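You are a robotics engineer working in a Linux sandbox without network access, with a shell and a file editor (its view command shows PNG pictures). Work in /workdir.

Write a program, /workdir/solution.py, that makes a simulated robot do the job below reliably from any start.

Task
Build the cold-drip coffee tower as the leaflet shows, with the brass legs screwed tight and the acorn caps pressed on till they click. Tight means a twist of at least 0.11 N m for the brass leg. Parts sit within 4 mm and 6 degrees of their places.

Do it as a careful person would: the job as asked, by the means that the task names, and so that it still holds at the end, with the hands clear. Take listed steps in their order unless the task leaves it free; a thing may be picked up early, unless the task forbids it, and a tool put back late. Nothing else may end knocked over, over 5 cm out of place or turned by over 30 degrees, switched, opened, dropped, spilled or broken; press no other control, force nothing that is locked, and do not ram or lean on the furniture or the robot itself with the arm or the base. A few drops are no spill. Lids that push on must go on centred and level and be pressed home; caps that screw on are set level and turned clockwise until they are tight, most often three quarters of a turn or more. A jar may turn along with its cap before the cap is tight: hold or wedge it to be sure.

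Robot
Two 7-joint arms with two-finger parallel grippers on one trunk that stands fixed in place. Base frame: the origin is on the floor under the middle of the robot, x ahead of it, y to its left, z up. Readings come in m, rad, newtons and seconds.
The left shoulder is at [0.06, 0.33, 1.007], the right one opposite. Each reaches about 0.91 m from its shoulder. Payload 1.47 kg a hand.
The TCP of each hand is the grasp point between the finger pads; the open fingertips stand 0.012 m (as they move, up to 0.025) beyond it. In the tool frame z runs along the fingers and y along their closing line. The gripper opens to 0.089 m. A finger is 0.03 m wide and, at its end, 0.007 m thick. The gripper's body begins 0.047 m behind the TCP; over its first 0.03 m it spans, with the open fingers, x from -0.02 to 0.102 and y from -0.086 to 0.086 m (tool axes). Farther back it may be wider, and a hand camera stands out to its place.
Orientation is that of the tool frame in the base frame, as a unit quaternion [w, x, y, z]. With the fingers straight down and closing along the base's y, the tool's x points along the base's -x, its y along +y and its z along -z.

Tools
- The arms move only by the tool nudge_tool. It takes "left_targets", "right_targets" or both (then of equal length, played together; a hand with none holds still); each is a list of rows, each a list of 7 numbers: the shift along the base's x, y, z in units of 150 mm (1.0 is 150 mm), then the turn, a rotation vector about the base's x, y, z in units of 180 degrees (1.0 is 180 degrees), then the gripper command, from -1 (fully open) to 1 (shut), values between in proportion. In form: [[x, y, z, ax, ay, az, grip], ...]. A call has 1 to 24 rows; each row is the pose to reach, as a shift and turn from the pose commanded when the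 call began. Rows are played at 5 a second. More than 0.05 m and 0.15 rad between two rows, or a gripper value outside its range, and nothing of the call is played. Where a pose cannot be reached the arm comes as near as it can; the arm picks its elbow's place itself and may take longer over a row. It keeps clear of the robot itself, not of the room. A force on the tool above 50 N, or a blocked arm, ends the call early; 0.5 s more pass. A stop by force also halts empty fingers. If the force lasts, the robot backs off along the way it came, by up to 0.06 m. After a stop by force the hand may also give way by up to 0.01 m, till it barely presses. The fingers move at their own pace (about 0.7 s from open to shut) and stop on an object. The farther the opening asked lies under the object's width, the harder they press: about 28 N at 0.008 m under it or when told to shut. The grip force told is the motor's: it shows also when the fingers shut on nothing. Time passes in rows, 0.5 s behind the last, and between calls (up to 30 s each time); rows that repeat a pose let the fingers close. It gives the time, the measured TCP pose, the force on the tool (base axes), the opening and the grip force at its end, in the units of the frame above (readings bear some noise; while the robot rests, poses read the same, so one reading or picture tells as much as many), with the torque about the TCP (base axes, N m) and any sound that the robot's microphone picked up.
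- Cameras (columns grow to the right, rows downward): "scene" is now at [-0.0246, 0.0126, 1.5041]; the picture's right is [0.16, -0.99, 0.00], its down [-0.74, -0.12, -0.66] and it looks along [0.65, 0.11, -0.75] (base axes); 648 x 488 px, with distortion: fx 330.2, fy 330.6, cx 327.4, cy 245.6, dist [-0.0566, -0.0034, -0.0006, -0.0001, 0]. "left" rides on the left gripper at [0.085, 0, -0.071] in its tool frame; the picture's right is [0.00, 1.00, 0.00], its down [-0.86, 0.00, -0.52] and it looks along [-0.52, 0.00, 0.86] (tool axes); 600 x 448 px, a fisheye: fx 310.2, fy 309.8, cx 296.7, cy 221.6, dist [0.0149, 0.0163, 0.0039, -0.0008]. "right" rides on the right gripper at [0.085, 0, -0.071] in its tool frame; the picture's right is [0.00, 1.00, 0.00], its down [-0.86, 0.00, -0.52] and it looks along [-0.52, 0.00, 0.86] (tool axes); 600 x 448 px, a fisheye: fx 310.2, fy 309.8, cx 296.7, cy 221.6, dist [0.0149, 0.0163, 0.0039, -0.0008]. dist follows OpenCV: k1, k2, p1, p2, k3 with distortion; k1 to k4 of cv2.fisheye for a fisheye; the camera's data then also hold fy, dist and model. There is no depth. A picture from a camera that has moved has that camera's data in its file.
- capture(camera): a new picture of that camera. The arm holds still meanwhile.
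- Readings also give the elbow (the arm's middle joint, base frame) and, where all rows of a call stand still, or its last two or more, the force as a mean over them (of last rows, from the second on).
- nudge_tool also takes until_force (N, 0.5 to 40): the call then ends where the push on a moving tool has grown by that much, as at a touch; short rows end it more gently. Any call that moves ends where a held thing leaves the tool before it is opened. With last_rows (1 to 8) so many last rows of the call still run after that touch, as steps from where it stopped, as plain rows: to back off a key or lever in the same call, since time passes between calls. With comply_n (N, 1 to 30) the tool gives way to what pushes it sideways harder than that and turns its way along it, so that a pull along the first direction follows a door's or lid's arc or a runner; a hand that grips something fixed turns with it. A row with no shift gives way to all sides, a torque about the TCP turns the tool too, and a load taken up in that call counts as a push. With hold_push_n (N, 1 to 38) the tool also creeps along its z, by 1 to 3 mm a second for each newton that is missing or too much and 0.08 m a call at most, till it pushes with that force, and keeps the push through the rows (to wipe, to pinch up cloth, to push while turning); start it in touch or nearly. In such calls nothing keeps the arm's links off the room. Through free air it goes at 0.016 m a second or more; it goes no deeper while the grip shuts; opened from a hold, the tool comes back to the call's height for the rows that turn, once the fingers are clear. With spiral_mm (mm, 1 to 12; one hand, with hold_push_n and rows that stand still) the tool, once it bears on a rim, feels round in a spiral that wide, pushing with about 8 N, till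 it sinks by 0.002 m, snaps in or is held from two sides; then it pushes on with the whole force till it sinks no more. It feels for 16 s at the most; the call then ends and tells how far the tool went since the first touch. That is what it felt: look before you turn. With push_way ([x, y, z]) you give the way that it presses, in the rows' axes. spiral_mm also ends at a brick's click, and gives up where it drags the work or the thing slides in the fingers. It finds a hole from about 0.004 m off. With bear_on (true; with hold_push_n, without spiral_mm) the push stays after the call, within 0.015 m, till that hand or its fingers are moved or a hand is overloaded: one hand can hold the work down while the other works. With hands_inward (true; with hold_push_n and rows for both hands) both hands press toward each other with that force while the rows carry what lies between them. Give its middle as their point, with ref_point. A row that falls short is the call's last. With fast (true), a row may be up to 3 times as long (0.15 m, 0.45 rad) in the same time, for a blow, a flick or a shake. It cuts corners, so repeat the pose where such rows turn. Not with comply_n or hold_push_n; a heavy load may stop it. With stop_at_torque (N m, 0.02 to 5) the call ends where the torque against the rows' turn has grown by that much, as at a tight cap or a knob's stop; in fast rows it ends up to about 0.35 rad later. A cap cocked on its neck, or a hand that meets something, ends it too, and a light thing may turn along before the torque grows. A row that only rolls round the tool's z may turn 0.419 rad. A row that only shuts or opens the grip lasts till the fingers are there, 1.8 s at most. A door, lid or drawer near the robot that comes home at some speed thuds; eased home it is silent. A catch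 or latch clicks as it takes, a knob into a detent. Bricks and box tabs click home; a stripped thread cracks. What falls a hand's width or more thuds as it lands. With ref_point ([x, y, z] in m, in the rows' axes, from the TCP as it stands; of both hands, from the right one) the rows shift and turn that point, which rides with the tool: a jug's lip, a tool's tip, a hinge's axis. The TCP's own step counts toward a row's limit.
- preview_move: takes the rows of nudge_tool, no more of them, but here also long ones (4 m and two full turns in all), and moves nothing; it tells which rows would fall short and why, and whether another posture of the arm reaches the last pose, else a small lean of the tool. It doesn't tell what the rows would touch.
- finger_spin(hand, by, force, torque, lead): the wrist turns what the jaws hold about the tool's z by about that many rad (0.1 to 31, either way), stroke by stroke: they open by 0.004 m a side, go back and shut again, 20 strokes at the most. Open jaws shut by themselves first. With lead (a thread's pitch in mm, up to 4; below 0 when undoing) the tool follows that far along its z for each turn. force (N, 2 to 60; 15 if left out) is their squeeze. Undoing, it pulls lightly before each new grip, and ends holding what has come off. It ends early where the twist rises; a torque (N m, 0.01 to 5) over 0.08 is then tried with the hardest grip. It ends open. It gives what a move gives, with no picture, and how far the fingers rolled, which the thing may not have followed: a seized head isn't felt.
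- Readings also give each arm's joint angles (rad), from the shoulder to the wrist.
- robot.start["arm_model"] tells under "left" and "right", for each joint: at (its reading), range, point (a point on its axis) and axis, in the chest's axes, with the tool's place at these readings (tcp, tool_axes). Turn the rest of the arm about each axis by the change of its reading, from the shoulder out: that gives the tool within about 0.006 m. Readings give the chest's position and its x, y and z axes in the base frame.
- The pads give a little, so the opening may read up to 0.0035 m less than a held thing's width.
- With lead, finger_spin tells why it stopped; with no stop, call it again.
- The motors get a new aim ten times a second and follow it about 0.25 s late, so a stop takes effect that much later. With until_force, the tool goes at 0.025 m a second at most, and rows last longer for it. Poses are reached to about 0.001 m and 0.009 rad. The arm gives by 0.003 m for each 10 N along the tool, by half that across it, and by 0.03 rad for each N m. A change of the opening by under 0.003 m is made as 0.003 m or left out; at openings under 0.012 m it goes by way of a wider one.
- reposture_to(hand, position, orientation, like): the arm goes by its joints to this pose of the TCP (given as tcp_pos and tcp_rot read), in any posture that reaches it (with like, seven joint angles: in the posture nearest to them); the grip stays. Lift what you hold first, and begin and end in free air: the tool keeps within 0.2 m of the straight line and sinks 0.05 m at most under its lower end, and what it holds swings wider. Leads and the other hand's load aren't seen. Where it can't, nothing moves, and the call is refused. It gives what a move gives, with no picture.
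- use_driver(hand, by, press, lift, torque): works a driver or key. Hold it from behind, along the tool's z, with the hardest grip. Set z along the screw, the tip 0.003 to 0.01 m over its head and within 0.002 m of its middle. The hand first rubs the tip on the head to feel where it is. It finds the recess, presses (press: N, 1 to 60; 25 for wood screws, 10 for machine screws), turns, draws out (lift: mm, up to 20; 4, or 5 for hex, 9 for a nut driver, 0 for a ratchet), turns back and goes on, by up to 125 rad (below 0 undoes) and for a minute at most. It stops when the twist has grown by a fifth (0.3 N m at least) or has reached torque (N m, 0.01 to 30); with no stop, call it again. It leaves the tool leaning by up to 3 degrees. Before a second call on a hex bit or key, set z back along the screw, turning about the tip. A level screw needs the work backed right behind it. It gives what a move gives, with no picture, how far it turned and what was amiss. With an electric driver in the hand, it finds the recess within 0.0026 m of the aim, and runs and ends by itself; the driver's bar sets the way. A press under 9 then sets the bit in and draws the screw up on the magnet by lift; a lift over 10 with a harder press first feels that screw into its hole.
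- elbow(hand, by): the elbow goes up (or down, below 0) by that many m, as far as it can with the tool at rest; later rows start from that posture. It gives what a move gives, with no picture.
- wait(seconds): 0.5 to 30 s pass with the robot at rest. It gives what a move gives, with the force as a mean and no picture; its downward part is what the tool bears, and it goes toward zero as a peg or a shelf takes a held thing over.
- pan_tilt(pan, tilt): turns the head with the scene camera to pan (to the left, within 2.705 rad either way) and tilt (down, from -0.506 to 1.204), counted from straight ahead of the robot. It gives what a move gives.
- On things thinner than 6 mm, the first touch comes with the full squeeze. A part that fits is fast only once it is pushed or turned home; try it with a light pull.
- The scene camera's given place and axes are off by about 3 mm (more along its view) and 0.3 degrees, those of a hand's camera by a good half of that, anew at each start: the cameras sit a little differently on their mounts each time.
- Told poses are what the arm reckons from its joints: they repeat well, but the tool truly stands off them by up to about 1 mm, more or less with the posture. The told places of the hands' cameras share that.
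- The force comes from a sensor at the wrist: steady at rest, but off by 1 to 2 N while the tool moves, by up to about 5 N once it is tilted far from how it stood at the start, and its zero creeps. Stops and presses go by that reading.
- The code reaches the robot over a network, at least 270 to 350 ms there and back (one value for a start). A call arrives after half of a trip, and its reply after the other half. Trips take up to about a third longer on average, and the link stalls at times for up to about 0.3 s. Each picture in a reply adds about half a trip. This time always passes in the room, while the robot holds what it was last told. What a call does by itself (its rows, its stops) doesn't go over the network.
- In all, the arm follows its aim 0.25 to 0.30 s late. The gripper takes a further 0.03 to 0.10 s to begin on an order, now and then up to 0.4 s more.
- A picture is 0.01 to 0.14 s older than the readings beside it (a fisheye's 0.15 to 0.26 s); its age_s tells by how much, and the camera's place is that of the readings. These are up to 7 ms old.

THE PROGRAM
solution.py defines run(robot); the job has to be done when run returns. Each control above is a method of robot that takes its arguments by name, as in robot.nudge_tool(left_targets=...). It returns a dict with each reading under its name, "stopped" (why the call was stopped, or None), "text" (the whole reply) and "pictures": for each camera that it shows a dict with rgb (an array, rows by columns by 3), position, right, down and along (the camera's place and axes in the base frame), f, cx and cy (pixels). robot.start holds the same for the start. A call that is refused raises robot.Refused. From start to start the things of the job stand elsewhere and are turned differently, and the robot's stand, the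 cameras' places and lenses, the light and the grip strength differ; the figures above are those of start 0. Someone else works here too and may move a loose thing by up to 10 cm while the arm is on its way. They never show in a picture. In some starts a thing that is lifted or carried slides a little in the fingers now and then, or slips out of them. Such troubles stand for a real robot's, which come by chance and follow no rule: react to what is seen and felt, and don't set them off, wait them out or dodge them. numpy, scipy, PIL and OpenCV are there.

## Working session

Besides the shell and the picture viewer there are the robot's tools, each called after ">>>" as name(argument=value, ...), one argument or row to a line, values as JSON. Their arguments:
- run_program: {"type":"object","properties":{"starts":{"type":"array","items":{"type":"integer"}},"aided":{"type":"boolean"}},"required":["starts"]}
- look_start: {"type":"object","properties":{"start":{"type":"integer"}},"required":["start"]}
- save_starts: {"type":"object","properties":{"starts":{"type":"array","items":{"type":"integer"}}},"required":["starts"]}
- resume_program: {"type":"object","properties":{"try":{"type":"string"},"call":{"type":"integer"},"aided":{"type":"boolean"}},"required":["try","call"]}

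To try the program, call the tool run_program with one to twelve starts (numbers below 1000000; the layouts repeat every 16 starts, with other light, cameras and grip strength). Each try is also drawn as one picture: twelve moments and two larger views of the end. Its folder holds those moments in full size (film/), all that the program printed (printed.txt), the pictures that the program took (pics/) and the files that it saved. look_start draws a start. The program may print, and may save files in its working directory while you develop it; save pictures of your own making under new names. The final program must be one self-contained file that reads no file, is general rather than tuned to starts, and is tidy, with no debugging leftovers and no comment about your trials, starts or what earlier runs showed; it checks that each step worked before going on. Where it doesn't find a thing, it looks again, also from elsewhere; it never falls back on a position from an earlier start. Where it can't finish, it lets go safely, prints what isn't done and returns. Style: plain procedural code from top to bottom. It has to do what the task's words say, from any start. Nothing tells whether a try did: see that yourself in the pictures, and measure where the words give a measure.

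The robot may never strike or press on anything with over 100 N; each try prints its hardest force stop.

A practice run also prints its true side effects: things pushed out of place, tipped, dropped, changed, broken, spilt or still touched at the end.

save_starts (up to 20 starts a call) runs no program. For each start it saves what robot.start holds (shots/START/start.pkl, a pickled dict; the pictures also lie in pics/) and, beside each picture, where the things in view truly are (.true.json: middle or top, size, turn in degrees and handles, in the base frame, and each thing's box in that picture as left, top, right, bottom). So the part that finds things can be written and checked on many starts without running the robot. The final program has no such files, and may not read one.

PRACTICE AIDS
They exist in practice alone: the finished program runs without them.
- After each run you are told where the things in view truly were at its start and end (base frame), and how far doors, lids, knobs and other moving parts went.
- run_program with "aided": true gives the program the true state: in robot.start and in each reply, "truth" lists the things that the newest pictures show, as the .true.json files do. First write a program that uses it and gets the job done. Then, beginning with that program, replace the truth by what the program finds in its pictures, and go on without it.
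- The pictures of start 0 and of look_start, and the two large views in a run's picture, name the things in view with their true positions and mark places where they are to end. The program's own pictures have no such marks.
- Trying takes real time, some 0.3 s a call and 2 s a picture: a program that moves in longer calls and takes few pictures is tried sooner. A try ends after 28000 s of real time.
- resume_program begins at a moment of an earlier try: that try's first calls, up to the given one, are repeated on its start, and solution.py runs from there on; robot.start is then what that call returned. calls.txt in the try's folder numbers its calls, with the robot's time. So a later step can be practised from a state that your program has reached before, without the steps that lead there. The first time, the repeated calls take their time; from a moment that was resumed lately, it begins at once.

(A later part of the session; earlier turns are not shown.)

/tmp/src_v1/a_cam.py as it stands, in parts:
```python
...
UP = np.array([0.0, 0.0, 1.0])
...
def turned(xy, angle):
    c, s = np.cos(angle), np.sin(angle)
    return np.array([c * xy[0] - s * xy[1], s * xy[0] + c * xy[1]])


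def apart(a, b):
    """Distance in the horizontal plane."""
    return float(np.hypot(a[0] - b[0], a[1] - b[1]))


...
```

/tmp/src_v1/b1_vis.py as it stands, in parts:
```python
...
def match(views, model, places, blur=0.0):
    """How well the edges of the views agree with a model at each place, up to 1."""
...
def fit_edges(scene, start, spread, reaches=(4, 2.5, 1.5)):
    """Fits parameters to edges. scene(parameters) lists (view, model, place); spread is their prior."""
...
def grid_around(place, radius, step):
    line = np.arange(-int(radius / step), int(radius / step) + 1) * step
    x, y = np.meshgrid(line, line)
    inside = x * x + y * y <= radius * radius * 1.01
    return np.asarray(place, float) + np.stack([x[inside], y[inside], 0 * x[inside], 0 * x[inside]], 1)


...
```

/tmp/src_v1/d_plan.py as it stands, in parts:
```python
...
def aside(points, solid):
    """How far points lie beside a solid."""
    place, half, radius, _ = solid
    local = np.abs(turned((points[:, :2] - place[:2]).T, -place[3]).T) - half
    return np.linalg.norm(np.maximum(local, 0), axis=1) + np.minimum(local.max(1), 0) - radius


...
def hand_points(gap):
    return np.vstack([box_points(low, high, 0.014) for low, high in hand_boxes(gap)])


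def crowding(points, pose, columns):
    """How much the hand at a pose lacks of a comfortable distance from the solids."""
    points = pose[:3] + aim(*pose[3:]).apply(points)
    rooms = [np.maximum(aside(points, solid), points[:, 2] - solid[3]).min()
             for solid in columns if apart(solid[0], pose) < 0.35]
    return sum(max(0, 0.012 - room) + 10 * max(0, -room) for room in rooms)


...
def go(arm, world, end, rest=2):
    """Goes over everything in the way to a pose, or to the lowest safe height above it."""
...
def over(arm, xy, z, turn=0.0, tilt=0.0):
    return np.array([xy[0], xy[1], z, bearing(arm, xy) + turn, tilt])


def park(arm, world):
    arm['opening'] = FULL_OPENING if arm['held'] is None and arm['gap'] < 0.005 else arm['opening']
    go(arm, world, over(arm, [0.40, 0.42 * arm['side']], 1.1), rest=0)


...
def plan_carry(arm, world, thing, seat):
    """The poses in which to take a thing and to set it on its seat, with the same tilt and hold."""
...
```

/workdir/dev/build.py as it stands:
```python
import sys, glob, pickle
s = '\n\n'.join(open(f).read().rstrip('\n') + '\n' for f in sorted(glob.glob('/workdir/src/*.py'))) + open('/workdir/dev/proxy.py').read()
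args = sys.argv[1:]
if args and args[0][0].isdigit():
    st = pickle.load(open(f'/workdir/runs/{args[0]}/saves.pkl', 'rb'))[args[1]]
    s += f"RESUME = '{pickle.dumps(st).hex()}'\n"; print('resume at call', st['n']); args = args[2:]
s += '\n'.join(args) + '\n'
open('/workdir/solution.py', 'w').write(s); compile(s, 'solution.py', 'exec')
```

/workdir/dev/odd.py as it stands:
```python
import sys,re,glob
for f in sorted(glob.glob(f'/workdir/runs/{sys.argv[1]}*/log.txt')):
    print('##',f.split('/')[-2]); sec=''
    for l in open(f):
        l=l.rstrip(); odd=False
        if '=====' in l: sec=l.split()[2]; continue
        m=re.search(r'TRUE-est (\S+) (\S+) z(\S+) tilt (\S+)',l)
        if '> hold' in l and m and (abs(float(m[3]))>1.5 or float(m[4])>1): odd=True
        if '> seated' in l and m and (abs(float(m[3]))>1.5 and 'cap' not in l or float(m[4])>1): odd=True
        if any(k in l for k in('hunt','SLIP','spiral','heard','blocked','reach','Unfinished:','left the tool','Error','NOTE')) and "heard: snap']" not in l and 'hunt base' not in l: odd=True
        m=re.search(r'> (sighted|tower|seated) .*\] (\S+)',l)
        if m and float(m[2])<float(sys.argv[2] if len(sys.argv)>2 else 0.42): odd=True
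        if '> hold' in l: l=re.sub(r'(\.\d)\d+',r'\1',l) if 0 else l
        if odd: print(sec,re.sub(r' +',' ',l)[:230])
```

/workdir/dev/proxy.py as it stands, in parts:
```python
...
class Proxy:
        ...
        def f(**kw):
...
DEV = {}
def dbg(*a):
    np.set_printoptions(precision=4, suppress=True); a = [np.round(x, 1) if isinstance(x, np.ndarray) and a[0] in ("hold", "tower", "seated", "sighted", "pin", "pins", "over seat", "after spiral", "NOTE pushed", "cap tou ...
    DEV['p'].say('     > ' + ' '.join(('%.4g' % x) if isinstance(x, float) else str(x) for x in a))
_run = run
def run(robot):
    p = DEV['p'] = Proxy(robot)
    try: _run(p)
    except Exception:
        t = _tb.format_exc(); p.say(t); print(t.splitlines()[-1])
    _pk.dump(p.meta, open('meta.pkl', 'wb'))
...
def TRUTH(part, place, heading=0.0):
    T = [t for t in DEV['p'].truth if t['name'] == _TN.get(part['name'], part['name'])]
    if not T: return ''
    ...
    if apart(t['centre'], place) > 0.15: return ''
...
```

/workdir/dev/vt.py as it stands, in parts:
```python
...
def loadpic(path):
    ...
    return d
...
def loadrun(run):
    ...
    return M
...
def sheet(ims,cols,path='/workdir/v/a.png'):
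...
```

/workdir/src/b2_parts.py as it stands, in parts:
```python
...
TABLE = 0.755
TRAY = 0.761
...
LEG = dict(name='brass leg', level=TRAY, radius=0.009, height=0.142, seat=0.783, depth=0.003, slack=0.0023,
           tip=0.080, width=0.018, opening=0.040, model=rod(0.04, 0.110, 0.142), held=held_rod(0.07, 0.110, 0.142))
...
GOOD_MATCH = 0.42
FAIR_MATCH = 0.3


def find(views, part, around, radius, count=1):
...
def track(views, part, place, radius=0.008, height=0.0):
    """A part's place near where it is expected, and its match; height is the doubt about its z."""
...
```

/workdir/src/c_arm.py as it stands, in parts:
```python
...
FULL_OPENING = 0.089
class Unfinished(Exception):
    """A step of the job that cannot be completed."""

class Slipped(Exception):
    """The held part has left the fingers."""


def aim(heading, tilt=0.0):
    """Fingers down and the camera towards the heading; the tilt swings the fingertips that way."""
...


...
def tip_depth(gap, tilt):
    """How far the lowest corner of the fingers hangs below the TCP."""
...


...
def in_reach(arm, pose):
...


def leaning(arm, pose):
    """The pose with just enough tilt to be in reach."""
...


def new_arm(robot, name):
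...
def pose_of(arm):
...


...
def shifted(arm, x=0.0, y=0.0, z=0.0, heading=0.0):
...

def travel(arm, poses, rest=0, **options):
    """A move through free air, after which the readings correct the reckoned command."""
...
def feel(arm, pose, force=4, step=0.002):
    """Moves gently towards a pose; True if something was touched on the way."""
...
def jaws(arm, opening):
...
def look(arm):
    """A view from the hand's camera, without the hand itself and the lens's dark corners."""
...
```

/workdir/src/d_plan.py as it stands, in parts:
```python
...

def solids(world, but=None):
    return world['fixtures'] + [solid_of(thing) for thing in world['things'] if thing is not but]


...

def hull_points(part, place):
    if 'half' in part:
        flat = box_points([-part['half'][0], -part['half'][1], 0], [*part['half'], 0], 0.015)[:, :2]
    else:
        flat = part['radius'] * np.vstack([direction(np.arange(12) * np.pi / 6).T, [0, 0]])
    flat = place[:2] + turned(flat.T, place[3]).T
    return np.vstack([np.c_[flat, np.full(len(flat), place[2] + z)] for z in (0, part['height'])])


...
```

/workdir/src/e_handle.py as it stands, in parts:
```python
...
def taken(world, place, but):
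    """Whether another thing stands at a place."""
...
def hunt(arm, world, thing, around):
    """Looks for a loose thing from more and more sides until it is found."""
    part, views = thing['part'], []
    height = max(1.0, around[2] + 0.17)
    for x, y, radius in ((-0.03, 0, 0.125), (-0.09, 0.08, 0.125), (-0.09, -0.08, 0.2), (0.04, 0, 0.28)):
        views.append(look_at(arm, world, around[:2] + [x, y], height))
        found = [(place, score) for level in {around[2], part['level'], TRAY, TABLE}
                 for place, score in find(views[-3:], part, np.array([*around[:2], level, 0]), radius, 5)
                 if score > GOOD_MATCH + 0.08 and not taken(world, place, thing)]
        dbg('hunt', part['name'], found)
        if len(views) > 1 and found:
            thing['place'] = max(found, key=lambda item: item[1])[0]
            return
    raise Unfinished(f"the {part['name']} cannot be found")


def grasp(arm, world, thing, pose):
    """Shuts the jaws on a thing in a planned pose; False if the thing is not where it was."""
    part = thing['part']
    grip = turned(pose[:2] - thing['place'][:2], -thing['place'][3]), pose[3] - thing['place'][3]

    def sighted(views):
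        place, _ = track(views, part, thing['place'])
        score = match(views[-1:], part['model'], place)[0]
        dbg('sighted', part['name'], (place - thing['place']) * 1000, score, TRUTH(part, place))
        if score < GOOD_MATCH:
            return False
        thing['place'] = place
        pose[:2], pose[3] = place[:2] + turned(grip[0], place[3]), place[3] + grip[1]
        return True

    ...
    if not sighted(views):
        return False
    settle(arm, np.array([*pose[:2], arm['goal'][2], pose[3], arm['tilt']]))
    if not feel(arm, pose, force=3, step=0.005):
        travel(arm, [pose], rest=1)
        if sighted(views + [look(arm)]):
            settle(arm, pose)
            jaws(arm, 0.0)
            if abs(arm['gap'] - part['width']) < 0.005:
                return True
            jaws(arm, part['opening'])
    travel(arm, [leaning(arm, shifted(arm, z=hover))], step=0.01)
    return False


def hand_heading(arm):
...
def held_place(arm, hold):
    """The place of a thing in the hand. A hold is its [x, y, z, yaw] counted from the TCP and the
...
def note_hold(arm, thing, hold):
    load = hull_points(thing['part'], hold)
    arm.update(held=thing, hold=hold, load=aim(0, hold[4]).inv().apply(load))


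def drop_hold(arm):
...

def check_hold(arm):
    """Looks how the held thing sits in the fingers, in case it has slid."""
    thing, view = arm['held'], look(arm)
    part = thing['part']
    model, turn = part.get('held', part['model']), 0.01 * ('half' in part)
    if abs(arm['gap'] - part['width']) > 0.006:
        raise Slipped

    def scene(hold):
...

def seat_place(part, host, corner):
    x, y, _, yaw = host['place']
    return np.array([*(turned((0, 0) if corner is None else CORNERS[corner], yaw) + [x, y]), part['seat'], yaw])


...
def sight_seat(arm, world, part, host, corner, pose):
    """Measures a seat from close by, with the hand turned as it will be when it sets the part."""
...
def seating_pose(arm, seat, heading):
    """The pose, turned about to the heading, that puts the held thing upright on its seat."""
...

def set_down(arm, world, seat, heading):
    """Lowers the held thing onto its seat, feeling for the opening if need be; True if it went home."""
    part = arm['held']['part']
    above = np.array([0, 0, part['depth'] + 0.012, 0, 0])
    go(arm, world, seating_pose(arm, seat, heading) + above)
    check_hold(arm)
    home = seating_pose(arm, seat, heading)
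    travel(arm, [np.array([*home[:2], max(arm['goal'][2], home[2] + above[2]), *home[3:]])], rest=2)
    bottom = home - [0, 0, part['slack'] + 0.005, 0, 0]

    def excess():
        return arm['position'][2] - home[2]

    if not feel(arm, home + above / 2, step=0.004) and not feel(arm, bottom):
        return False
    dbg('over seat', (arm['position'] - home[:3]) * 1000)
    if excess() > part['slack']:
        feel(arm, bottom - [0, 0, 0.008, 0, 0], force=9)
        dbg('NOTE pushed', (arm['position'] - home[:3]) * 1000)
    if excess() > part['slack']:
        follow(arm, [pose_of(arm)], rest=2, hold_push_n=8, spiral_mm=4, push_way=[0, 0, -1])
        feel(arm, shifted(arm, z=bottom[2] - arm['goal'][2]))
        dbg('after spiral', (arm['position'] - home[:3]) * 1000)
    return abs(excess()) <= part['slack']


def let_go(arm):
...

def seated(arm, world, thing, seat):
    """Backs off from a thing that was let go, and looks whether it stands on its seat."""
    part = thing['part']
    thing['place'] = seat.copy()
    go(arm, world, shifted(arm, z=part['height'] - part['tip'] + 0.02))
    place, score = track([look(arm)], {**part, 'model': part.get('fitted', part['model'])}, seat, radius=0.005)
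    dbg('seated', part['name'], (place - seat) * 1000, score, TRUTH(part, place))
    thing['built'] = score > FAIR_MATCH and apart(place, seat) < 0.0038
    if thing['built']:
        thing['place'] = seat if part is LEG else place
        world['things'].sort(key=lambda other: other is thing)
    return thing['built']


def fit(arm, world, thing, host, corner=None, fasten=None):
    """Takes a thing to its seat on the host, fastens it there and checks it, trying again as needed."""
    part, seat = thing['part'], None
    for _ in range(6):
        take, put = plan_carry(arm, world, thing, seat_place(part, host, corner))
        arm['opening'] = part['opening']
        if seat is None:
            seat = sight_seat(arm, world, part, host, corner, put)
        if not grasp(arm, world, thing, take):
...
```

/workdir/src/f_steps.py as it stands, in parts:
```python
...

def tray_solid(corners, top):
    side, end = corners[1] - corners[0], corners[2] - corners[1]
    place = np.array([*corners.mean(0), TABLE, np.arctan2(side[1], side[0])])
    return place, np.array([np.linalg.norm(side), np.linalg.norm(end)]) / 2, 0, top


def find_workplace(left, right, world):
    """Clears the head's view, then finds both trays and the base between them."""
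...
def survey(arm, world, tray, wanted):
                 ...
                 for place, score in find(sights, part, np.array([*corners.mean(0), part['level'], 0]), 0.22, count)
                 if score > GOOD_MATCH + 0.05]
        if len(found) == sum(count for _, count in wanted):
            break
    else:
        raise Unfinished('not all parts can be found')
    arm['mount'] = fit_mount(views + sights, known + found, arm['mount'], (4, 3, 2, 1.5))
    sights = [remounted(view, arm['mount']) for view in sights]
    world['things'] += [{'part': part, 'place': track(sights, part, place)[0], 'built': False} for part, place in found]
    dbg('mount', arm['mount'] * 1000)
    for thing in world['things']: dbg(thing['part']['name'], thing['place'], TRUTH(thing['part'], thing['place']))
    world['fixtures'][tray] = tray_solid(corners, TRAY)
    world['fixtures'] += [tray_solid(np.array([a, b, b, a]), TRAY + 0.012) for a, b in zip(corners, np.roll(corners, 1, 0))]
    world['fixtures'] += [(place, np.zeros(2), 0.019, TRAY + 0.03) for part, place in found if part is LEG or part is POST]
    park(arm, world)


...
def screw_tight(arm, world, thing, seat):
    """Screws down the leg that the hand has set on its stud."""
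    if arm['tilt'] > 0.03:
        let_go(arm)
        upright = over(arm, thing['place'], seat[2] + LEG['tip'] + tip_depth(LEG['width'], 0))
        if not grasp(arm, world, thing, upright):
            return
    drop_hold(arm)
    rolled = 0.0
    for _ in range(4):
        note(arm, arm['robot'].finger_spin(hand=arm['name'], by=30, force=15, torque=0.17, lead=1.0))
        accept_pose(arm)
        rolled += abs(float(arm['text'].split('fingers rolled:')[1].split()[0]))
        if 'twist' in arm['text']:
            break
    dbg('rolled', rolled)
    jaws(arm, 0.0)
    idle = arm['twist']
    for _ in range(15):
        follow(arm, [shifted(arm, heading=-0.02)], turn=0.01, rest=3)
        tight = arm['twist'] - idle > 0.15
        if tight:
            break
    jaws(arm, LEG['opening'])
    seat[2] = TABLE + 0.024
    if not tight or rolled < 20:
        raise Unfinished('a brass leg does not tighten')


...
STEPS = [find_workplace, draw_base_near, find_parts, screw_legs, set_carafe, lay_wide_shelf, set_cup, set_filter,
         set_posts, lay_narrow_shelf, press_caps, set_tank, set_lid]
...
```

```bash
cd /workdir && rm -rf /tmp/src_v2 && cp -r src /tmp/src_v2 && python3 - <<'EOF'
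import re
def sub(path, old, new):
    s = open(path).read(); assert s.count(old) == 1, (path, old[:60], s.count(old)); open(path, 'w').write(s.replace(old, new))
H = 'src/e_handle.py'
sub('src/b2_parts.py', "FAIR_MATCH = 0.3\n", "FAIR_MATCH = 0.3\nWEAK_MATCH = 0.22\n")
sub('src/d_plan.py', '''def solids(world, but=None):''', '''def tray_solid(corners, top):
    side, end = corners[1] - corners[0], corners[2] - corners[1]
    place = np.array([*corners.mean(0), TABLE, np.arctan2(side[1], side[0])])
    return place, np.array([np.linalg.norm(side), np.linalg.norm(end)]) / 2, 0, top


def solids(world, but=None):''')
sub('src/f_steps.py', '''def tray_solid(corners, top):
    side, end = corners[1] - corners[0], corners[2] - corners[1]
    place = np.array([*corners.mean(0), TABLE, np.arctan2(side[1], side[0])])
    return place, np.array([np.linalg.norm(side), np.linalg.norm(end)]) / 2, 0, top


''', '')
sub('src/d_plan.py', '''def hull_points(part, place):''', '''def ground(world, place):
    """The height of the tray or table under a place."""
    return TRAY if any(aside(place[None], tray_solid(corners, TRAY))[0] < 0 for corners in world['trays']) else TABLE


def hull_points(part, place):''')
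sub(H, '''                 if score > GOOD_MATCH + 0.08 and not taken(world, place, thing)]''',
 '''                 if score > GOOD_MATCH + 0.08 and not taken(world, place, thing)
                 and (level > TRAY or level == ground(world, place))]''')
sub(H, '''            thing['place'] = max(found, key=lambda item: item[1])[0]
''', '''            thing.update(place=max(found, key=lambda item: item[1])[0], hunted=True)
''')
sub(H, '''        if score < GOOD_MATCH:
            return False
        thing['place'] = place''', '''        if score < (WEAK_MATCH if thing.get('hunted') else GOOD_MATCH):
            return False
        thing['place'] = place''')
sub(H, '''    load = hull_points(thing['part'], hold)
    arm.update(held=thing, hold=hold, load=aim(0, hold[4]).inv().apply(load))''',
'''    """Books a thing as held; its load is given room to sag."""
    load = hull_points(thing['part'], hold)
    arm.update(held=thing, hold=hold, load=aim(0, hold[4]).inv().apply(np.vstack([load, load - 0.02 * UP])))''')
s = open(H).read()
a, b = s.index('def check_hold(arm):'), s.index('def seat_place(')
s = s[:a] + '''def seen_hold(arm):
    """Looks how the held thing sits in the fingers, in case it has slid."""
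    part, view = arm['held']['part'], look(arm)
    model, turn = part.get('held', part['model']), 0.01 * ('half' in part)

    def scene(hold):
        level = aim(hand_heading(arm), hold[4]) * arm['rotation'].inv()
        position = arm['position'] + level.apply(view['position'] - arm['position'])
        return [({**view, 'position': position, 'axes': level.apply(view['axes'])}, model, held_place(arm, hold))]

    def merit(hold):
        (levelled, _, place), = scene(hold)
        return match([levelled], model, place)[0]

    kept = fit_edges(scene, arm['hold'], (0.0005, 0.0007, 0.0005, turn, 0.003))
    ahead, up = np.meshgrid(np.arange(-0.008, 0.008, 0.0007),
                            np.arange(0.005, max(-0.035, part['tip'] - part['height']), -0.0007))
    holds = kept + np.outer(ahead, [1, 0, 0, 0, 0]) + np.outer(up, [0, 0, 1, 0, 0])
    scores = match([scene(kept)[0][0]], model, [held_place(arm, hold) for hold in holds], blur=1.0)
    slid = holds[np.argmax(scores - 25 * abs(ahead.ravel()) - 3 * abs(up.ravel()))]
    slid = fit_edges(scene, slid, (0.001, 0.0007, 0.001, turn, 0.015))
    dbg('hold', part['name'], (kept - arm['hold']) * 1000, merit(kept), (slid - arm['hold']) * 1000, merit(slid),
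        TRUTH(part, held_place(arm, kept), arm['heading']))
    if merit(slid) > max(GOOD_MATCH, 1.5 * merit(kept)): dbg('NOTE slid')
    return slid if merit(slid) > max(GOOD_MATCH, 1.5 * merit(kept)) else kept


def gripping(arm, part):
    return abs(arm['gap'] - part['width']) < 0.005


def lift(arm, thing):
    """Draws the gripped thing straight up; one that sinks far in the fingers is set back."""
    start, heading, offset = pose_of(arm), hand_heading(arm), thing['place'][:3] - arm['position']
    hold = np.array([*turned(offset, -heading), offset[2], thing['place'][3] - heading, arm['tilt']])
    hold[1] *= 'half' in thing['part']
    note_hold(arm, thing, hold)
    arm['heard'] = ''
    travel(arm, [leaning(arm, shifted(arm, z=0.04))], step=0.008, rest=2)
    if not gripping(arm, thing['part']) or (not thing.get('set back') and seen_hold(arm)[2] < hold[2] - 0.01):
        dbg('NOTE set back')
        if arm['gap'] > 0.003:
            feel(arm, start, step=0.003)
        thing['set back'] = True
        raise Slipped


''' + s[b:]
a, b = s.index('def set_down('), s.index("    dbg('over seat'")
s = s[:a] + '''def set_down(arm, world, seat, heading):
    """Lowers the held thing onto its seat, feeling for the opening if need be; True if it went home."""
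    thing = arm['held']
    part = thing['part']
    above = np.array([0, 0, part['depth'] + 0.012, 0, 0])
    go(arm, world, seating_pose(arm, seat, heading) + above)
    if not gripping(arm, part):
        raise Slipped
    note_hold(arm, thing, seen_hold(arm))
    home = seating_pose(arm, seat, heading)
    bottom = home - [0, 0, part['slack'] + 0.005, 0, 0]

    def excess():
        return arm['position'][2] - home[2]

    if not feel(arm, home + above, step=0.005):
        travel(arm, [home + above], rest=1)
        if not feel(arm, home + above / 2, step=0.004) and not feel(arm, bottom):
            return False
''' + s[b:]
s = s.replace('''            if abs(arm['gap'] - part['width']) < 0.005:
                return True''', '''            if gripping(arm, part):
                return True''')
s = s.replace('''def gripping(arm, part):
    return abs(arm['gap'] - part['width']) < 0.005


''', '').replace('''def grasp(arm, world, thing, pose):''', '''def gripping(arm, part):
    return abs(arm['gap'] - part['width']) < 0.005


def grasp(arm, world, thing, pose):''')
a = s.index('def seated(')
s = s[:a] + '''def put_aside(arm, world):
    """Stands the held thing on a free spot of its tray, a shelf on its rack, and lets go."""
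    thing = arm['held']
    part, stock = thing['part'], thing['stock']
    points, columns = np.vstack([hand_points(part['opening']), arm['load']]), solids(world, thing)
    spots = grid_around(stock, 0 if 'half' in part else 0.1, 0.012)
    poses = [seating_pose(arm, spot, thing['place'][3] - arm['hold'][3]) for spot in spots if ground(world, spot) == TRAY]
    pose = min(poses, key=lambda pose: crowding(points, pose, columns) + 0.02 * apart(pose, stock)
               + (not in_reach(arm, pose + [0, 0, 0.04, 0, 0])))
    dbg('NOTE aside', pose, stock)
    go(arm, world, pose)
    if not feel(arm, pose + [0, 0, 0.012, 0, 0], force=3, step=0.004):
        feel(arm, pose - [0, 0, 0.015, 0, 0], force=3)
    let_go(arm)
    thing['place'][2] = stock[2]


''' + s[a:]
a = s.index('def fit(')
s = s[:a] + '''def carry_home(arm, world, seat, host, corner, pose):
    """Sets the held thing on its seat, at a second go after a new look; the seat, or None if that fails."""
    part = arm['held']['part']
    for second in (False, True):
        if second:
            seat = sight_seat(arm, world, part, host, corner, pose)
        if set_down(arm, world, seat, pose[3]) and not DEV.get('refuse', {}).get(part['name'], [0]).pop():
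            return seat
        dbg('NOTE not home')
        travel(arm, [leaning(arm, shifted(arm, z=part['depth'] + 0.02))], step=0.005)
    return None


def fit(arm, world, thing, host, corner=None, fasten=None):
    """Takes a thing to its seat on the host, fastens it there and checks it, trying again as needed."""
    part, seat = thing['part'], None
    for _ in range(7):
        take, put = plan_carry(arm, world, thing, seat_place(part, host, corner))
        arm['opening'] = part['opening']
        if seat is None:
            seat = sight_seat(arm, world, part, host, corner, put)
        if not grasp(arm, world, thing, take):
            hunt(arm, world, thing, thing['place'])
            continue
        try:
            lift(arm, thing)
            seat = carry_home(arm, world, seat, host, corner, put)
            if seat is None:
                put_aside(arm, world)
                continue
        except Slipped:
            dbg('SLIPPED')
            jaws(arm, part['opening'])
            drop_hold(arm)
            hunt(arm, world, thing, np.array([*arm['position'][:2], part['level'], 0]))
            continue
        if fasten:
            fasten(arm, world, thing, seat)
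        else:
            let_go(arm)
        thing['clicked'] = 'snap' in arm['heard']
        if seated(arm, world, thing, seat):
            return
        hunt(arm, world, thing, seat)
        seat = None
    raise Unfinished(f"the {part['name']} could not be fitted")
'''
s = s.replace("DEV.get('refuse', {}).get(part['name'], [0]).pop()", "DEV['refuse'](part)")
open(H, 'w').write(s)
F = 'src/f_steps.py'
sub(F, '''    world['things'] += [{'part': part, 'place': track(sights, part, place)[0], 'built': False} for part, place in found]
''', '''    world['things'] += [{'part': part, 'place': track(sights, part, place)[0], 'stock': place, 'built': False}
                        for part, place in found]
''')
s = open(F).read()
s = s[:s.index('def run(robot):')] + '''def give_up(arm, world):
    """Puts down what the hand holds, opens it and takes it out of the way, as far as it can."""
    try:
        if arm['held']:
            put_aside(arm, world)
        elif arm['gap'] > 0.003:
            jaws(arm, min(FULL_OPENING, arm['gap'] + 0.015))
        park(arm, world)
    except (Unfinished, Slipped, arm['robot'].Refused) as problem:
        print(f"The {arm['name']} hand stays where it is. {problem}")


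def run(robot):
    left, right = new_arm(robot, 'left'), new_arm(robot, 'right')
    world = {'things': [], 'fixtures': [], 'trays': []}
    first = DEV['load'](left, right, world)
    for number, step in enumerate(STEPS):
        if number < first: continue
        DEV['step'] = number; DEV['save'](step.__name__, world)
        try:
            step(left, right, world)
        except (Unfinished, Slipped, robot.Refused) as problem:
            dbg('Unfinished:', problem)
            for arm in (left, right):
                give_up(arm, world)
            print(f'Stopped: {problem}.')
            print('Not done:', ', '.join(rest.__name__.replace('_', ' ') for rest in STEPS[number:]))
            return
    print('The tower is built.')
'''
open(F, 'w').write(s)
sub('src/c_arm.py', '''class Slipped(Exception):
    """The held part has left the fingers."""
''', '''class Slipped(Exception):
    """The held part has left its place in the fingers."""
''')
with open('dev/proxy.py', 'a') as f: f.write('''def _refuse(part):
    n = DEV.get('REFUSE', {}).get(part['name'], 0)
    if n: DEV['REFUSE'][part['name']] = n - 1
    return n > 0
DEV['refuse'] = _refuse
''')
EOF
grep -n "def park" -A3 src/d_plan.py; python3 dev/build.py && echo ok
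```

```text
82:def park(arm, world):
83-    arm['opening'] = FULL_OPENING if arm['held'] is None and arm['gap'] < 0.005 else arm['opening']
84-    go(arm, world, over(arm, [0.40, 0.42 * arm['side']], 1.1), rest=0)
85-
ok
```

```bash
cd /workdir && python3 - <<'EOF'
def sub(path, old, new):
    s = open(path).read(); assert s.count(old) == 1, (path, old[:60], s.count(old)); open(path, 'w').write(s.replace(old, new))
sub('src/f_steps.py', '''        upright = over(arm, thing['place'], seat[2] + LEG['tip'] + tip_depth(LEG['width'], 0))
        if not grasp(arm, world, thing, upright):
            return
''', '''        thing.update(place=seat.copy(), hunted=True)
        height = seat[2] + LEG['tip'] + tip_depth(LEG['width'], 0)
        if not any(grasp(arm, world, thing, over(arm, thing['place'], height, turn)) for turn in (0, 0.7, -0.7)):
            raise Unfinished('a brass leg cannot be taken for screwing')
''')
EOF
python3 dev/build.py "DEV['REFUSE']={'brass leg':2,'black post':2,'acorn cap':2,'wide-hole shelf':2,'stem filter':2,'drip tank':2}"
```

```text
(no output)
```

>>> run_program(
  starts=[29,17],
  aided=true,
)

```text
start 29: the program ran to its end; ended at 1383 s after 525 calls; force stops 0; side effects: none; picture: runs/021_start29/film.png
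truly, at the start (base frame, m): coffee tower base middle [0.652, 0.204, 0.77], turned -148.0 degrees; wide-hole shelf middle [0.593, 0.525, 0.785], turned -90.0 degrees; narrow-hole shelf middle [0.757, 0.526, 0.785], turned -90.0 degrees; black post middle [0.525, 0.01, 0.819], turned -90.0 degrees; black post middle [0.605, 0.01, 0.819], turned -90.0 degrees; black post middle [0.685, 0.01, 0.819], turned -90.0 degrees; black post middle [0.765, 0.01, 0.819], turned -90.0 degrees; cold brew carafe middle [0.53, -0.168, 0.801], turned -90.0 degrees; grounds cup middle [0.64, -0.178, 0.795], turned -90.0 degrees; stem filter middle [0.585, -0.092, 0.802], turned -90.0 degrees; drip tank middle [0.76, -0.165, 0.811], turned -90.0 degrees; drip tank lid middle [0.723, -0.064, 0.777], turned -90.0 degrees; brass leg middle [0.556, 0.389, 0.832], turned -90.0 degrees; brass leg middle [0.636, 0.39, 0.832], turned -90.0 degrees; brass leg middle [0.716, 0.39, 0.832], turned -90.0 degrees; brass leg middle [0.796, 0.39, 0.832], turned -90.0 degrees
truly, at the end (base frame, m): coffee tower base middle [0.611, 0.204, 0.77], turned -150.0 degrees; wide-hole shelf middle [0.612, 0.204, 0.895], turned -150.0 degrees; narrow-hole shelf middle [0.611, 0.204, 1.002], turned -150.0 degrees; black post middle [0.585, 0.134, 0.959], turned -86.0 degrees; black post middle [0.537, 0.217, 0.959], turned -75.0 degrees; black post middle [0.685, 0.192, 0.959], turned -78.0 degrees; black post middle [0.636, 0.275, 0.959], turned -67.0 degrees; cold brew carafe middle [0.61, 0.205, 0.819], turned -65.0 degrees; grounds cup middle [0.612, 0.205, 0.913], turned -59.0 degrees; stem filter middle [0.611, 0.206, 0.924], turned -67.0 degrees; drip tank middle [0.76, -0.165, 0.811], turned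 -90.0 degrees; drip tank lid middle [0.723, -0.064, 0.777], turned -90.0 degrees; brass leg middle [0.685, 0.192, 0.85], turned -109.0 degrees; brass leg middle [0.637, 0.275, 0.85], turned -101.0 degrees; brass leg middle [0.585, 0.134, 0.85], turned -105.0 degrees; brass leg middle [0.537, 0.216, 0.85], turned -108.0 degrees
Stopped: the acorn cap or its seat is out of reach.
Not done: press caps, set tank, set lid

start 17: the program ran to its end; ended at 215 s after 87 calls; force stops 0; side effects: none; picture: runs/021_start17/film.png
truly, at the start (base frame, m): coffee tower base middle [0.716, 0.061, 0.77], turned 80.0 degrees; wide-hole shelf middle [0.614, 0.386, 0.785], turned -82.0 degrees; narrow-hole shelf middle [0.776, 0.408, 0.785], turned -82.0 degrees; black post middle [0.56, -0.18, 0.819], turned -82.0 degrees; black post middle [0.639, -0.168, 0.819], turned -82.0 degrees; black post middle [0.718, -0.156, 0.819], turned -82.0 degrees; black post middle [0.797, -0.145, 0.819], turned -82.0 degrees; cold brew carafe middle [0.591, -0.355, 0.801], turned -82.0 degrees; grounds cup middle [0.701, -0.349, 0.795], turned -82.0 degrees; stem filter middle [0.691, -0.258, 0.802], turned -101.0 degrees; drip tank middle [0.818, -0.318, 0.811], turned -82.0 degrees; drip tank lid middle [0.767, -0.224, 0.777], turned -82.0 degrees; brass leg middle [0.594, 0.247, 0.832], turned -82.0 degrees; brass leg middle [0.673, 0.257, 0.832], turned -82.0 degrees; brass leg middle [0.752, 0.268, 0.832], turned -82.0 degrees; brass leg middle [0.832, 0.278, 0.832], turned -82.0 degrees
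truly, at the end (base frame, m): coffee tower base middle [0.63, 0.026, 0.77], turned 81.0 degrees; wide-hole shelf middle [0.614, 0.386, 0.785], turned -82.0 degrees; narrow-hole shelf middle [0.776, 0.408, 0.785], turned -82.0 degrees; black post middle [0.56, -0.18, 0.819], turned -82.0 degrees; black post middle [0.639, -0.168, 0.819], turned -82.0 degrees; black post middle [0.718, -0.156, 0.819], turned -82.0 degrees; black post middle [0.797, -0.145, 0.819], turned -82.0 degrees; cold brew carafe middle [0.591, -0.355, 0.801], turned -82.0 degrees; grounds cup middle [0.701, -0.349, 0.795], turned -82.0 degrees; stem filter middle [0.691, -0.258, 0.802], turned -101.0 degrees; drip tank middle [0.818, -0.318, 0.811], turned -82.0 degrees; drip tank lid middle [0.767, -0.224, 0.777], turned -82.0 degrees; brass leg middle [0.633, 0.0, 0.85], turned -105.0 degrees; brass leg middle [0.673, 0.257, 0.832], turned -82.0 degrees; brass leg middle [0.752, 0.268, 0.832], turned -82.0 degrees; brass leg middle [0.832, 0.278, 0.832], turned -82.0 degrees
Stopped: the brass leg cannot be found.
Not done: screw legs, set carafe, lay wide shelf, set cup, set filter, set posts, lay narrow shelf, press caps, set tank, set lid
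```

```bash
cd /workdir; python3 dev/odd.py 021 | cut -c1-200; sed -n '/===== leg4/,$p' runs/021_start17/log.txt | cut -c1-190
```

```text
## 021_start17
leg4  > NOTE not home
leg4  74 183.4 l 575.1 60.7 926.6 F[-0.6, -0.1, 0.1] Tz0.01 gap0.0 J6,7 [0.9, -0.0] row 7 (left hand): the held thing left the tool
leg4  > SLIPPED
leg4  > hunt brass leg []
leg4  > hunt brass leg []
leg4  > hunt brass leg []
leg4  > hunt brass leg []
leg4  > Unfinished: the brass leg cannot be found
## 021_start29
leg4  > NOTE not home
leg4  > NOTE not home
leg4  > NOTE aside [ 0.5194 0.3658 0.8657 0.1201 -0.0065] [0.5561 0.3891 0.761 0. ]
set_carafe  > hold carafe [-0.3 -1.9 -0.1 0. 2. ] 0.8157 [-0.5 -2.2 0.5 0. -2.4] 0.8484 TRUE-est 1.5 1.9 z-0.9 tilt 2
lay_wide_shelf  > NOTE not home
lay_wide_shelf  > NOTE not home
lay_wide_shelf  > NOTE aside [ 0.6391 0.5252 0.8042 1.574 -0.0012] [0.5941 0.5255 0.779 1.5716]
set_cup  > hold grounds cup [-0. -1.4 0.2 0. -1.8] 0.6624 [-0. -1.4 0.2 0. -4.9] 0.665 TRUE-est 2.2 2.4 z-0.5 tilt 2
set_filter  > hold stem filter [-1.2 -1.3 0.3 0. 2.4] 0.4908 [-1.5 -1.9 0.1 0. -0.7] 0.5491 TRUE-est 2.2 2.6 z-0.5 tilt 2
set_filter  > NOTE not home
set_filter  > hold stem filter [-0.1 -0.7 0. 0. 1.3] 0.4982 [-0.4 -0.7 -0.8 0. 2.3] 0.4963 TRUE-est 3.1 3.7 z-0.9 tilt 3
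set_filter  > NOTE not home
set_filter  > NOTE aside [ 0.5855 -0.0912 0.8585 0.4159 0.5037] [ 0.5854 -0.0935 0.761 0. ]
set_filter  > hold stem filter [-0.6 -1.5 0.1 0. 2.4] 0.4429 [-0.5 -2.1 0.1 0. 6.3] 0.434 TRUE-est 2.9 3.4 z-1.2 tilt 3
ost4  > sighted black post [-0.1 -0.8 0. 0. ] 0.3458 TRUE-est -1.2 3.1 z0.0 tilt 0
ost4  > hunt black post [(array([0.7659, 0.0082, 0.761 , 0. ]), 0.6261988497006471)]
ost4  > hunt black post [(array([0.7654, 0.0081, 0.761 , 0. ]), 0.6850004932954152)]
ost4  > sighted black post [ 0.9 -0.7 0. 0. ] 0.4061 TRUE-est -1.3 2.6 z0.0 tilt 0
ost4  > sighted black post [-0. -0.3 0. 0. ] 0.3378 TRUE-est -1.3 2.9 z0.0 tilt 0
ost4  > NOTE pushed [ 0.4 -0.5 20.1]
ost4  388 1136.2 r 637.6 273.9 983.8 F[0.5, -0.2, 1.1] Tz0.02 gap17.7 J6,7 [0.5, 0.4] {'hold_push_n': 8, 'spiral_mm': 4} row 3 (right hand): it sank and bears again, or is held from two sides ['the ri
ost4  > after spiral [-1.9 2.7 -0. ]
ost4  > NOTE not home
ost4  > NOTE not home
ost4  > NOTE aside [0.8259 0.0426 0.8439 0.4462 0.7993] [0.7656 0.0077 0.761 0. ]
ost4  > hold black post [-0.1 -0.4 -0.1 0. -0.3] 0.4755 [-0.2 -0.5 -1. 0. -2.2] 0.4903 TRUE-est -0.8 2.2 z-5.5 tilt 0
ost4  > hold black post [-0.8 -0.5 0.1 0. -0. ] 0.4461 [-1.7 -1.2 -9.9 0. -7.2] 0.6683 TRUE-est 1.3 2.4 z-5.6 tilt 1
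ost4  > seated black post [-0.7 0.5 0. 0. ] 0.3569 TRUE-est -2.1 3.0 z0.0 tilt 0
ost3  > hold black post [-0.2 -1.1 0.1 0. -0.2] 0.4118 [-0.8 -1.4 -0.7 0. -7.8] 0.4958 TRUE-est 0.7 2.3 z0.0 tilt 2
cap4  > Unfinished: the acorn cap or its seat is out of reach
     > ===== leg4 call 54
     > plan brass leg 0.1 take [ 0.5934  0.2474  0.8674 -0.1536  0.1   ] put [ 0.6696 -0.0359  0.8894 -0.5405  0.1   ] turns 0 0
  55  151.1 l 575.9 62.4 886.2 F[-0.6, 0.1, 0.0] Tz0.0 gap40.0 J6,7 [0.9, -0.0]   
  56 capture left #20
     > tower base [-0.9 -0.7  0.   4.9] 0.8059 TRUE-est -0.0 -1.0 z0.0 tilt 0 yaw 0.4
  57  154.9 l 593.5 247.5 950.0 F[-0.3, 0.1, 0.1] Tz0.0 gap40.0 J6,7 [1.0, -0.0]   
  58 capture left #21
     > sighted brass leg [-0.   0.1  0.   0. ] 0.6444 TRUE-est 0.6 -0.5 z0.0 tilt 0
  59  157.0 l 593.4 247.5 949.9 F[-0.3, 0.3, 0.3] Tz0.0 gap40.0 J6,7 [1.0, -0.0]   
  60  161.3 l 593.7 247.7 866.9 F[-0.3, 0.1, 0.2] Tz0.0 gap40.0 J6,7 [0.7, -0.0] {'until_force': 3}  
  61  162.5 l 593.9 247.7 867.4 F[-0.2, 0.2, 0.1] Tz0.0 gap40.0 J6,7 [0.7, -0.0]   
  62 capture left #22
     > sighted brass leg [-0.  -0.2  0.   0. ] 0.7559 TRUE-est 0.6 -0.3 z0.0 tilt 0
  63  164.4 l 593.9 247.7 867.4 F[-0.2, 0.2, 0.2] Tz0.0 gap40.0 J6,7 [0.7, -0.0]   
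  64  165.9 l 592.8 247.5 867.4 F[-0.2, 0.2, 0.2] Tz0.01 gap17.7 J6,7 [0.7, 0.0]   
  65  168.3 l 593.0 247.1 907.2 F[-0.3, -0.2, -1.2] Tz0.0 gap17.7 J6,7 [0.8, -0.0]   
  66 capture left #23
     > hold brass leg [-0.1  0.6  0.4  0.  -2. ] 0.6641 [-0.4  0.6  0.1  0.  -4.4] 0.6677 TRUE-est 0.6 -0.5 z-0.2 tilt 0
  67  172.5 l 668.2 -36.5 927.4 F[-0.3, -0.1, -0.8] Tz0.01 gap17.7 J6,7 [1.2, 0.1]   
  68 capture left #24
     > hold brass leg [-0.6  0.3  0.4  0.   1. ] 0.5195 [-0.5  0.3  0.5  0.   1.8] 0.5239 TRUE-est 1.4 -1.2 z-0.4 tilt 1
  69  174.9 l 669.0 -36.7 904.2 F[-0.7, 0.3, -0.7] Tz0.01 gap17.7 J6,7 [1.2, 0.1] {'until_force': 4}  
  70  176.1 l 668.9 -36.7 904.1 F[-0.5, 0.0, -0.8] Tz0.01 gap17.7 J6,7 [1.2, 0.1]   
  71  177.4 l 668.9 -36.7 896.6 F[-0.6, -0.2, -0.9] Tz0.0 gap17.7 J6,7 [1.2, 0.0] {'until_force': 4}  
  72  179.7 l 668.8 -36.8 889.5 F[-0.5, -0.3, 0.5] Tz0.0 gap17.7 J6,7 [1.2, 0.0] {'until_force': 4} row 7 (left hand): TOUCH 
     > over seat [-0.1 -0.2  0.5]
     > NOTE not home
  73  181.5 l 669.0 -36.5 911.9 F[-0.3, 0.0, -0.8] Tz0.01 gap17.7 J6,7 [1.2, 0.0]   
  74  183.4 l 575.1 60.7 926.6 F[-0.6, -0.1, 0.1] Tz0.01 gap0.0 J6,7 [0.9, -0.0]  row 7 (left hand): the held thing left the tool 
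     > SLIPPED
  75  185.0 l 574.8 60.9 926.9 F[-0.3, -0.1, 0.0] Tz0.01 gap40.0 J6,7 [1.0, -0.0]   
  76  187.0 l 544.4 61.1 999.8 F[-0.5, -0.2, 0.5] Tz0.02 gap40.0 J6,7 [0.8, 0.0]   
  77 capture left #25
     > hunt brass leg []
  78  190.5 l 484.4 140.5 999.8 F[-0.4, -0.1, 0.4] Tz0.02 gap40.0 J6,7 [0.8, -0.0]   
  79 capture left #26
     > hunt brass leg []
  80  194.8 l 485.2 -18.7 1000.1 F[-0.7, -0.1, 0.5] Tz0.03 gap40.0 J6,7 [0.8, 0.0]   
  81 capture left #27
     > hunt brass leg []
  82  201.1 l 614.4 61.3 999.9 F[-0.6, -0.2, 0.6] Tz0.02 gap40.0 J6,7 [0.9, 0.0]   
  83 capture left #28
     > hunt brass leg []
     > Unfinished: the brass leg cannot be found
  84  207.9 l 614.3 61.1 999.9 F[-1.1, -0.6, 0.7] Tz0.03 gap54.9 J6,7 [0.9, 0.0]   
  85  212.0 l 399.9 420.1 1100.2 F[-0.1, -0.2, 0.1] Tz0.0 gap54.9 J6,7 [1.5, 0.1]   
  86  213.1 r 399.8 -420.2 1100.0 F[0.2, 0.2, -0.1] Tz-0.01 gap88.9 J6,7 [1.5, -0.2]   
  87  214.5 r 399.8 -420.2 1100.0 F[0.3, 0.1, -0.1] Tz0.0 gap88.9 J6,7 [1.5, -0.2]   
```

```bash
cd /workdir && cat > /tmp/t7.py <<'EOF'
exec(open('/workdir/dev/vt.py').read())
M=loadrun('021_start17')
for m in M[24:29]: print(m['n'],[ (t['centre'],t['tilt'],t['foot_top_z']) for t in m['truth'] if t['name']=='brass leg' and t['centre'][1]<0.2])
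sheet([loadpic(m['file'])['rgb'] for m in (M[25],M[26])],2)
EOF
python3 /tmp/t7.py; sed -n '/===== ost4/,/===== ost3/p' runs/021_start29/log.txt | cut -c1-210 | sed -n '18,100p'
```

```text
68 [([0.669, -0.038, 0.892], 1, [0.821, 0.963])]
77 [([0.633, 0.0, 0.85], 0, [0.779, 0.921])]
79 [([0.633, 0.0, 0.85], 0, [0.779, 0.921])]
81 [([0.633, 0.0, 0.85], 0, [0.779, 0.921])]
83 [([0.633, 0.0, 0.85], 0, [0.779, 0.921])]
 368 1096.6 r 737.2 7.8 1000.0 F[0.4, -0.5, 0.4] Tz0.03 gap40.5 J6,7 [1.2, 0.2]   
 369 capture right #95
     > hunt black post [(array([0.7659, 0.0082, 0.761 , 0.    ]), 0.6261988497006471)]
 370 1099.9 r 676.0 88.0 1000.4 F[0.7, -0.3, 0.1] Tz0.03 gap40.5 J6,7 [1.2, 0.2]   
 371 capture right #96
     > hunt black post [(array([0.7654, 0.0081, 0.761 , 0.    ]), 0.6850004932954152)]
     > plan black post 1.509 take [0.7654 0.0081 0.8442 0.447  0.8   ] put [0.6399 0.2726 0.9842 0.8046 0.8   ] turns 0 0
 372 1103.6 r 765.2 8.5 924.7 F[0.4, -0.2, 0.1] Tz0.03 gap40.5 J6,7 [0.3, 0.7]   
 373 capture right #97
     > sighted black post [ 0.9 -0.7  0.   0. ] 0.4061 TRUE-est -1.3 2.6 z0.0 tilt 0
 374 1105.5 r 766.2 7.1 924.7 F[0.1, -0.2, 0.1] Tz0.01 gap40.5 J6,7 [0.3, 0.7]   
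 375 1110.0 r 766.0 7.4 844.5 F[0.1, -0.1, 0.4] Tz0.01 gap40.5 J6,7 [0.1, 0.9] {'until_force': 3}  
 376 1111.2 r 766.2 7.4 844.0 F[0.4, -0.3, 0.6] Tz0.04 gap40.5 J6,7 [0.1, 0.9]   
 377 capture right #98
     > sighted black post [-0.  -0.3  0.   0. ] 0.3378 TRUE-est -1.3 2.9 z0.0 tilt 0
 378 1113.2 r 766.0 7.4 843.7 F[0.4, -0.2, 0.7] Tz0.03 gap40.5 J6,7 [0.1, 0.9]   
 379 1114.8 r 766.0 7.6 843.8 F[0.3, -0.1, 0.8] Tz0.04 gap17.7 J6,7 [0.1, 0.9]   
 380 1117.4 r 766.1 7.0 883.9 F[-0.1, -0.7, 0.1] Tz0.04 gap17.7 J6,7 [0.2, 0.8]   
 381 capture right #99
     > hold black post [ 0.1  0.8  0.2  0.  -3.1] 0.1816 [ 0.1  1.   0.8  0.  -4.9] 0.156 TRUE-est -0.8 0.5 z0.7 tilt 1
 382 1121.9 r 638.5 271.7 1039.1 F[0.0, -0.3, 0.2] Tz0.0 gap17.7 J6,7 [0.7, 0.4]   
 383 capture right #100
     > hold black post [-0.1  1.1 -0.   0.  -0.7] 0.2097 [-0.3  1.4  0.5  0.  -3.2] 0.1741 TRUE-est -0.0 0.9 z-0.3 tilt 0
 384 1124.3 r 640.0 270.7 1016.0 F[0.2, 0.1, 0.6] Tz-0.02 gap17.7 J6,7 [0.6, 0.4] {'until_force': 4}  
 385 1125.5 r 639.7 271.0 1015.7 F[0.2, -0.3, 0.4] Tz0.02 gap17.7 J6,7 [0.6, 0.4]   
 386 1127.6 r 640.0 270.8 1003.9 F[0.2, -0.2, 1.1] Tz0.0 gap17.7 J6,7 [0.6, 0.4] {'until_force': 4} row 4 (right hand): TOUCH 
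     > over seat [ 0.6 -0.3 20.1]
 387 1129.8 r 639.8 270.6 1003.9 F[-0.1, -0.3, 1.7] Tz-0.02 gap17.7 J6,7 [0.6, 0.4] {'until_force': 9} row 7 (right hand): TOUCH 
     > NOTE pushed [ 0.4 -0.5 20.1]
 388 1136.2 r 637.6 273.9 983.8 F[0.5, -0.2, 1.1] Tz0.02 gap17.7 J6,7 [0.5, 0.4] {'hold_push_n': 8, 'spiral_mm': 4} row 3 (right hand): it sank and bears again, or is held from two sides ['the right tool went s
 389 1137.9 r 637.5 273.8 983.8 F[0.4, -0.5, 1.2] Tz0.03 gap17.7 J6,7 [0.5, 0.4] {'until_force': 4} row 4 (right hand): TOUCH 
     > after spiral [-1.9  2.7 -0. ]
     > NOTE not home
 390 1140.5 r 636.9 274.8 1022.7 F[0.0, -0.6, -0.1] Tz0.04 gap17.7 J6,7 [0.6, 0.4]   
 391 1143.6 r 568.1 154.8 1038.9 F[0.4, -0.5, -0.1] Tz0.04 gap17.7 J6,7 [0.3, 0.5]   
 392 capture right #101
     > tower wide-hole shelf [-0.1  0.3  0.  -1.5] 0.4957 TRUE-est -1.4 1.6 z0.0 tilt 0 yaw 0.2
 393 1146.7 r 622.6 254.9 1064.7 F[0.5, -0.3, 0.1] Tz0.04 gap17.7 J6,7 [0.6, 0.4]   
 394 capture right #102
     > pin [-1.  -0.1] 0.3095
 395 1149.0 r 639.6 272.2 1038.6 F[0.2, -0.1, 0.1] Tz0.01 gap17.7 J6,7 [0.7, 0.3]   
 396 capture right #103
     > hold black post [ 0.3  0.1 -0.1  0.   0. ] 0.2101 [-0.   0.5  0.3  0.  -2.3] 0.1882 TRUE-est 0.7 0.5 z0.3 tilt 0
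 397 1151.3 r 639.8 272.1 1015.9 F[0.4, -0.3, 0.2] Tz0.04 gap17.7 J6,7 [0.6, 0.4] {'until_force': 4}  
 398 1152.6 r 639.9 272.0 1015.8 F[0.2, -0.5, 0.2] Tz0.03 gap17.7 J6,7 [0.6, 0.4]   
 399 1154.2 r 638.3 272.7 1000.0 F[-1.1, 1.6, 0.5] Tz0.04 gap17.7 J6,7 [0.6, 0.4] {'until_force': 4}  
 400 1157.2 r 638.4 272.6 983.8 F[-1.5, 1.8, 1.0] Tz0.03 gap17.7 J6,7 [0.5, 0.4] {'until_force': 4} row 11 (right hand): TOUCH 
     > over seat [-1.2  0.8 -0.1]
     > NOTE not home
 401 1159.9 r 640.1 272.1 1024.1 F[0.5, -0.2, 0.2] Tz0.02 gap17.7 J6,7 [0.6, 0.4]   
     > NOTE aside [0.8259 0.0426 0.8439 0.4462 0.7993] [0.7656 0.0077 0.761  0.    ]
 402 1164.2 r 827.4 41.9 890.6 F[-0.1, -0.2, 0.0] Tz0.0 gap17.7 J6,7 [0.4, 0.4]   
 403 1166.9 r 825.6 43.0 856.2 F[0.2, -0.5, -0.1] Tz0.05 gap17.7 J6,7 [0.4, 0.5] {'until_force': 3}  
 404 1170.3 r 826.1 42.4 837.7 F[0.0, -0.6, 0.9] Tz0.06 gap17.7 J6,7 [0.3, 0.5] {'until_force': 3} row 13 (right hand): TOUCH 
 405 1171.9 r 826.1 42.3 837.7 F[0.0, -0.5, 0.4] Tz0.04 gap39.9 J6,7 [0.3, 0.5]   
     > plan black post 0.75 take [0.8258 0.0436 0.8445 0.4538 0.75  ] put [0.6399 0.2728 0.9845 0.8048 0.75  ] turns 0 0
 406 1176.2 r 568.1 155.9 1000.7 F[0.1, -0.5, 0.7] Tz0.01 gap39.9 J6,7 [0.3, 0.5]   
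 407 capture right #104
     > tower wide-hole shelf [ 0.2 -0.4  0.   3.2] 0.49 TRUE-est -1.6 2.0 z0.0 tilt 0 yaw 0.0
 408 1179.2 r 622.1 254.9 987.6 F[0.4, -0.7, 0.3] Tz0.05 gap39.9 J6,7 [0.6, 0.4]   
 409 capture right #105
     > pin [-1. -1.] 0.7985
 410 1183.3 r 825.5 43.5 926.2 F[0.2, -0.5, 0.1] Tz0.03 gap39.9 J6,7 [0.5, 0.3]   
 411 capture right #106
     > sighted black post [ 1.8 -2.7  0.   0. ] 0.5194 TRUE-est -2.5 3.1 z-6.0 tilt 0
 412 1185.2 r 827.1 41.0 926.2 F[0.6, -0.3, 0.1] Tz0.03 gap39.9 J6,7 [0.5, 0.3]   
 413 1190.2 r 827.2 40.8 843.8 F[0.3, -0.6, 0.3] Tz0.05 gap39.9 J6,7 [0.4, 0.4] {'until_force': 3}  
 414 1192.3 r 827.4 40.8 845.1 F[0.5, -0.5, 0.6] Tz0.06 gap39.9 J6,7 [0.4, 0.4]   
 415 capture right #107
     > sighted black post [ 0.  -0.4  0.   0. ] 0.552 TRUE-est -2.5 3.6 z-6.0 tilt 0
 416 1194.2 r 827.3 40.8 844.8 F[0.4, -0.7, 0.5] Tz0.06 gap39.9 J6,7 [0.4, 0.4]   
 417 1195.8 r 827.5 40.5 844.8 F[0.6, -0.2, 1.5] Tz0.04 gap17.7 J6,7 [0.4, 0.4]   
 418 1198.3 r 827.6 40.8 884.4 F[0.4, -0.1, 0.1] Tz0.01 gap17.7 J6,7 [0.5, 0.3]   
 419 capture right #108
     > hold black post [-0.1 -0.4 -0.1  0.  -0.3] 0.4755 [-0.2 -0.5 -1.   0.  -2.2] 0.4903 TRUE-est -0.8 2.2 z-5.5 tilt 0
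 420 1202.9 r 639.0 271.3 1039.3 F[0.3, -0.5, 0.2] Tz0.02 gap17.7 J6,7 [0.7, 0.3]   
 421 capture right #109
     > hold black post [-0.8 -0.5  0.1  0.  -0. ] 0.4461 [-1.7 -1.2 -9.9  0.  -7.2] 0.6683 TRUE-est 1.3 2.4 z-5.6 tilt 1
 422 1205.3 r 640.0 271.3 1016.7 F[0.8, -0.7, 0.5] Tz0.06 gap17.7 J6,7 [0.7, 0.3] {'until_force': 4}  
 423 1206.5 r 639.2 272.4 1016.2 F[0.5, -0.4, 0.1] Tz0.04 gap17.7 J6,7 [0.7, 0.3]   
 424 1208.2 r 638.1 273.2 999.7 F[-0.7, 1.9, 0.1] Tz0.03 gap17.7 J6,7 [0.6, 0.3] {'until_force': 4}  
 425 1210.7 r 638.1 273.2 991.0 F[-0.6, 0.7, 1.3] Tz0.03 gap17.7 J6,7 [0.6, 0.3] {'until_force': 4} row 9 (right hand): TOUCH 
     > over seat [-0.9  0.7  6.3]
```

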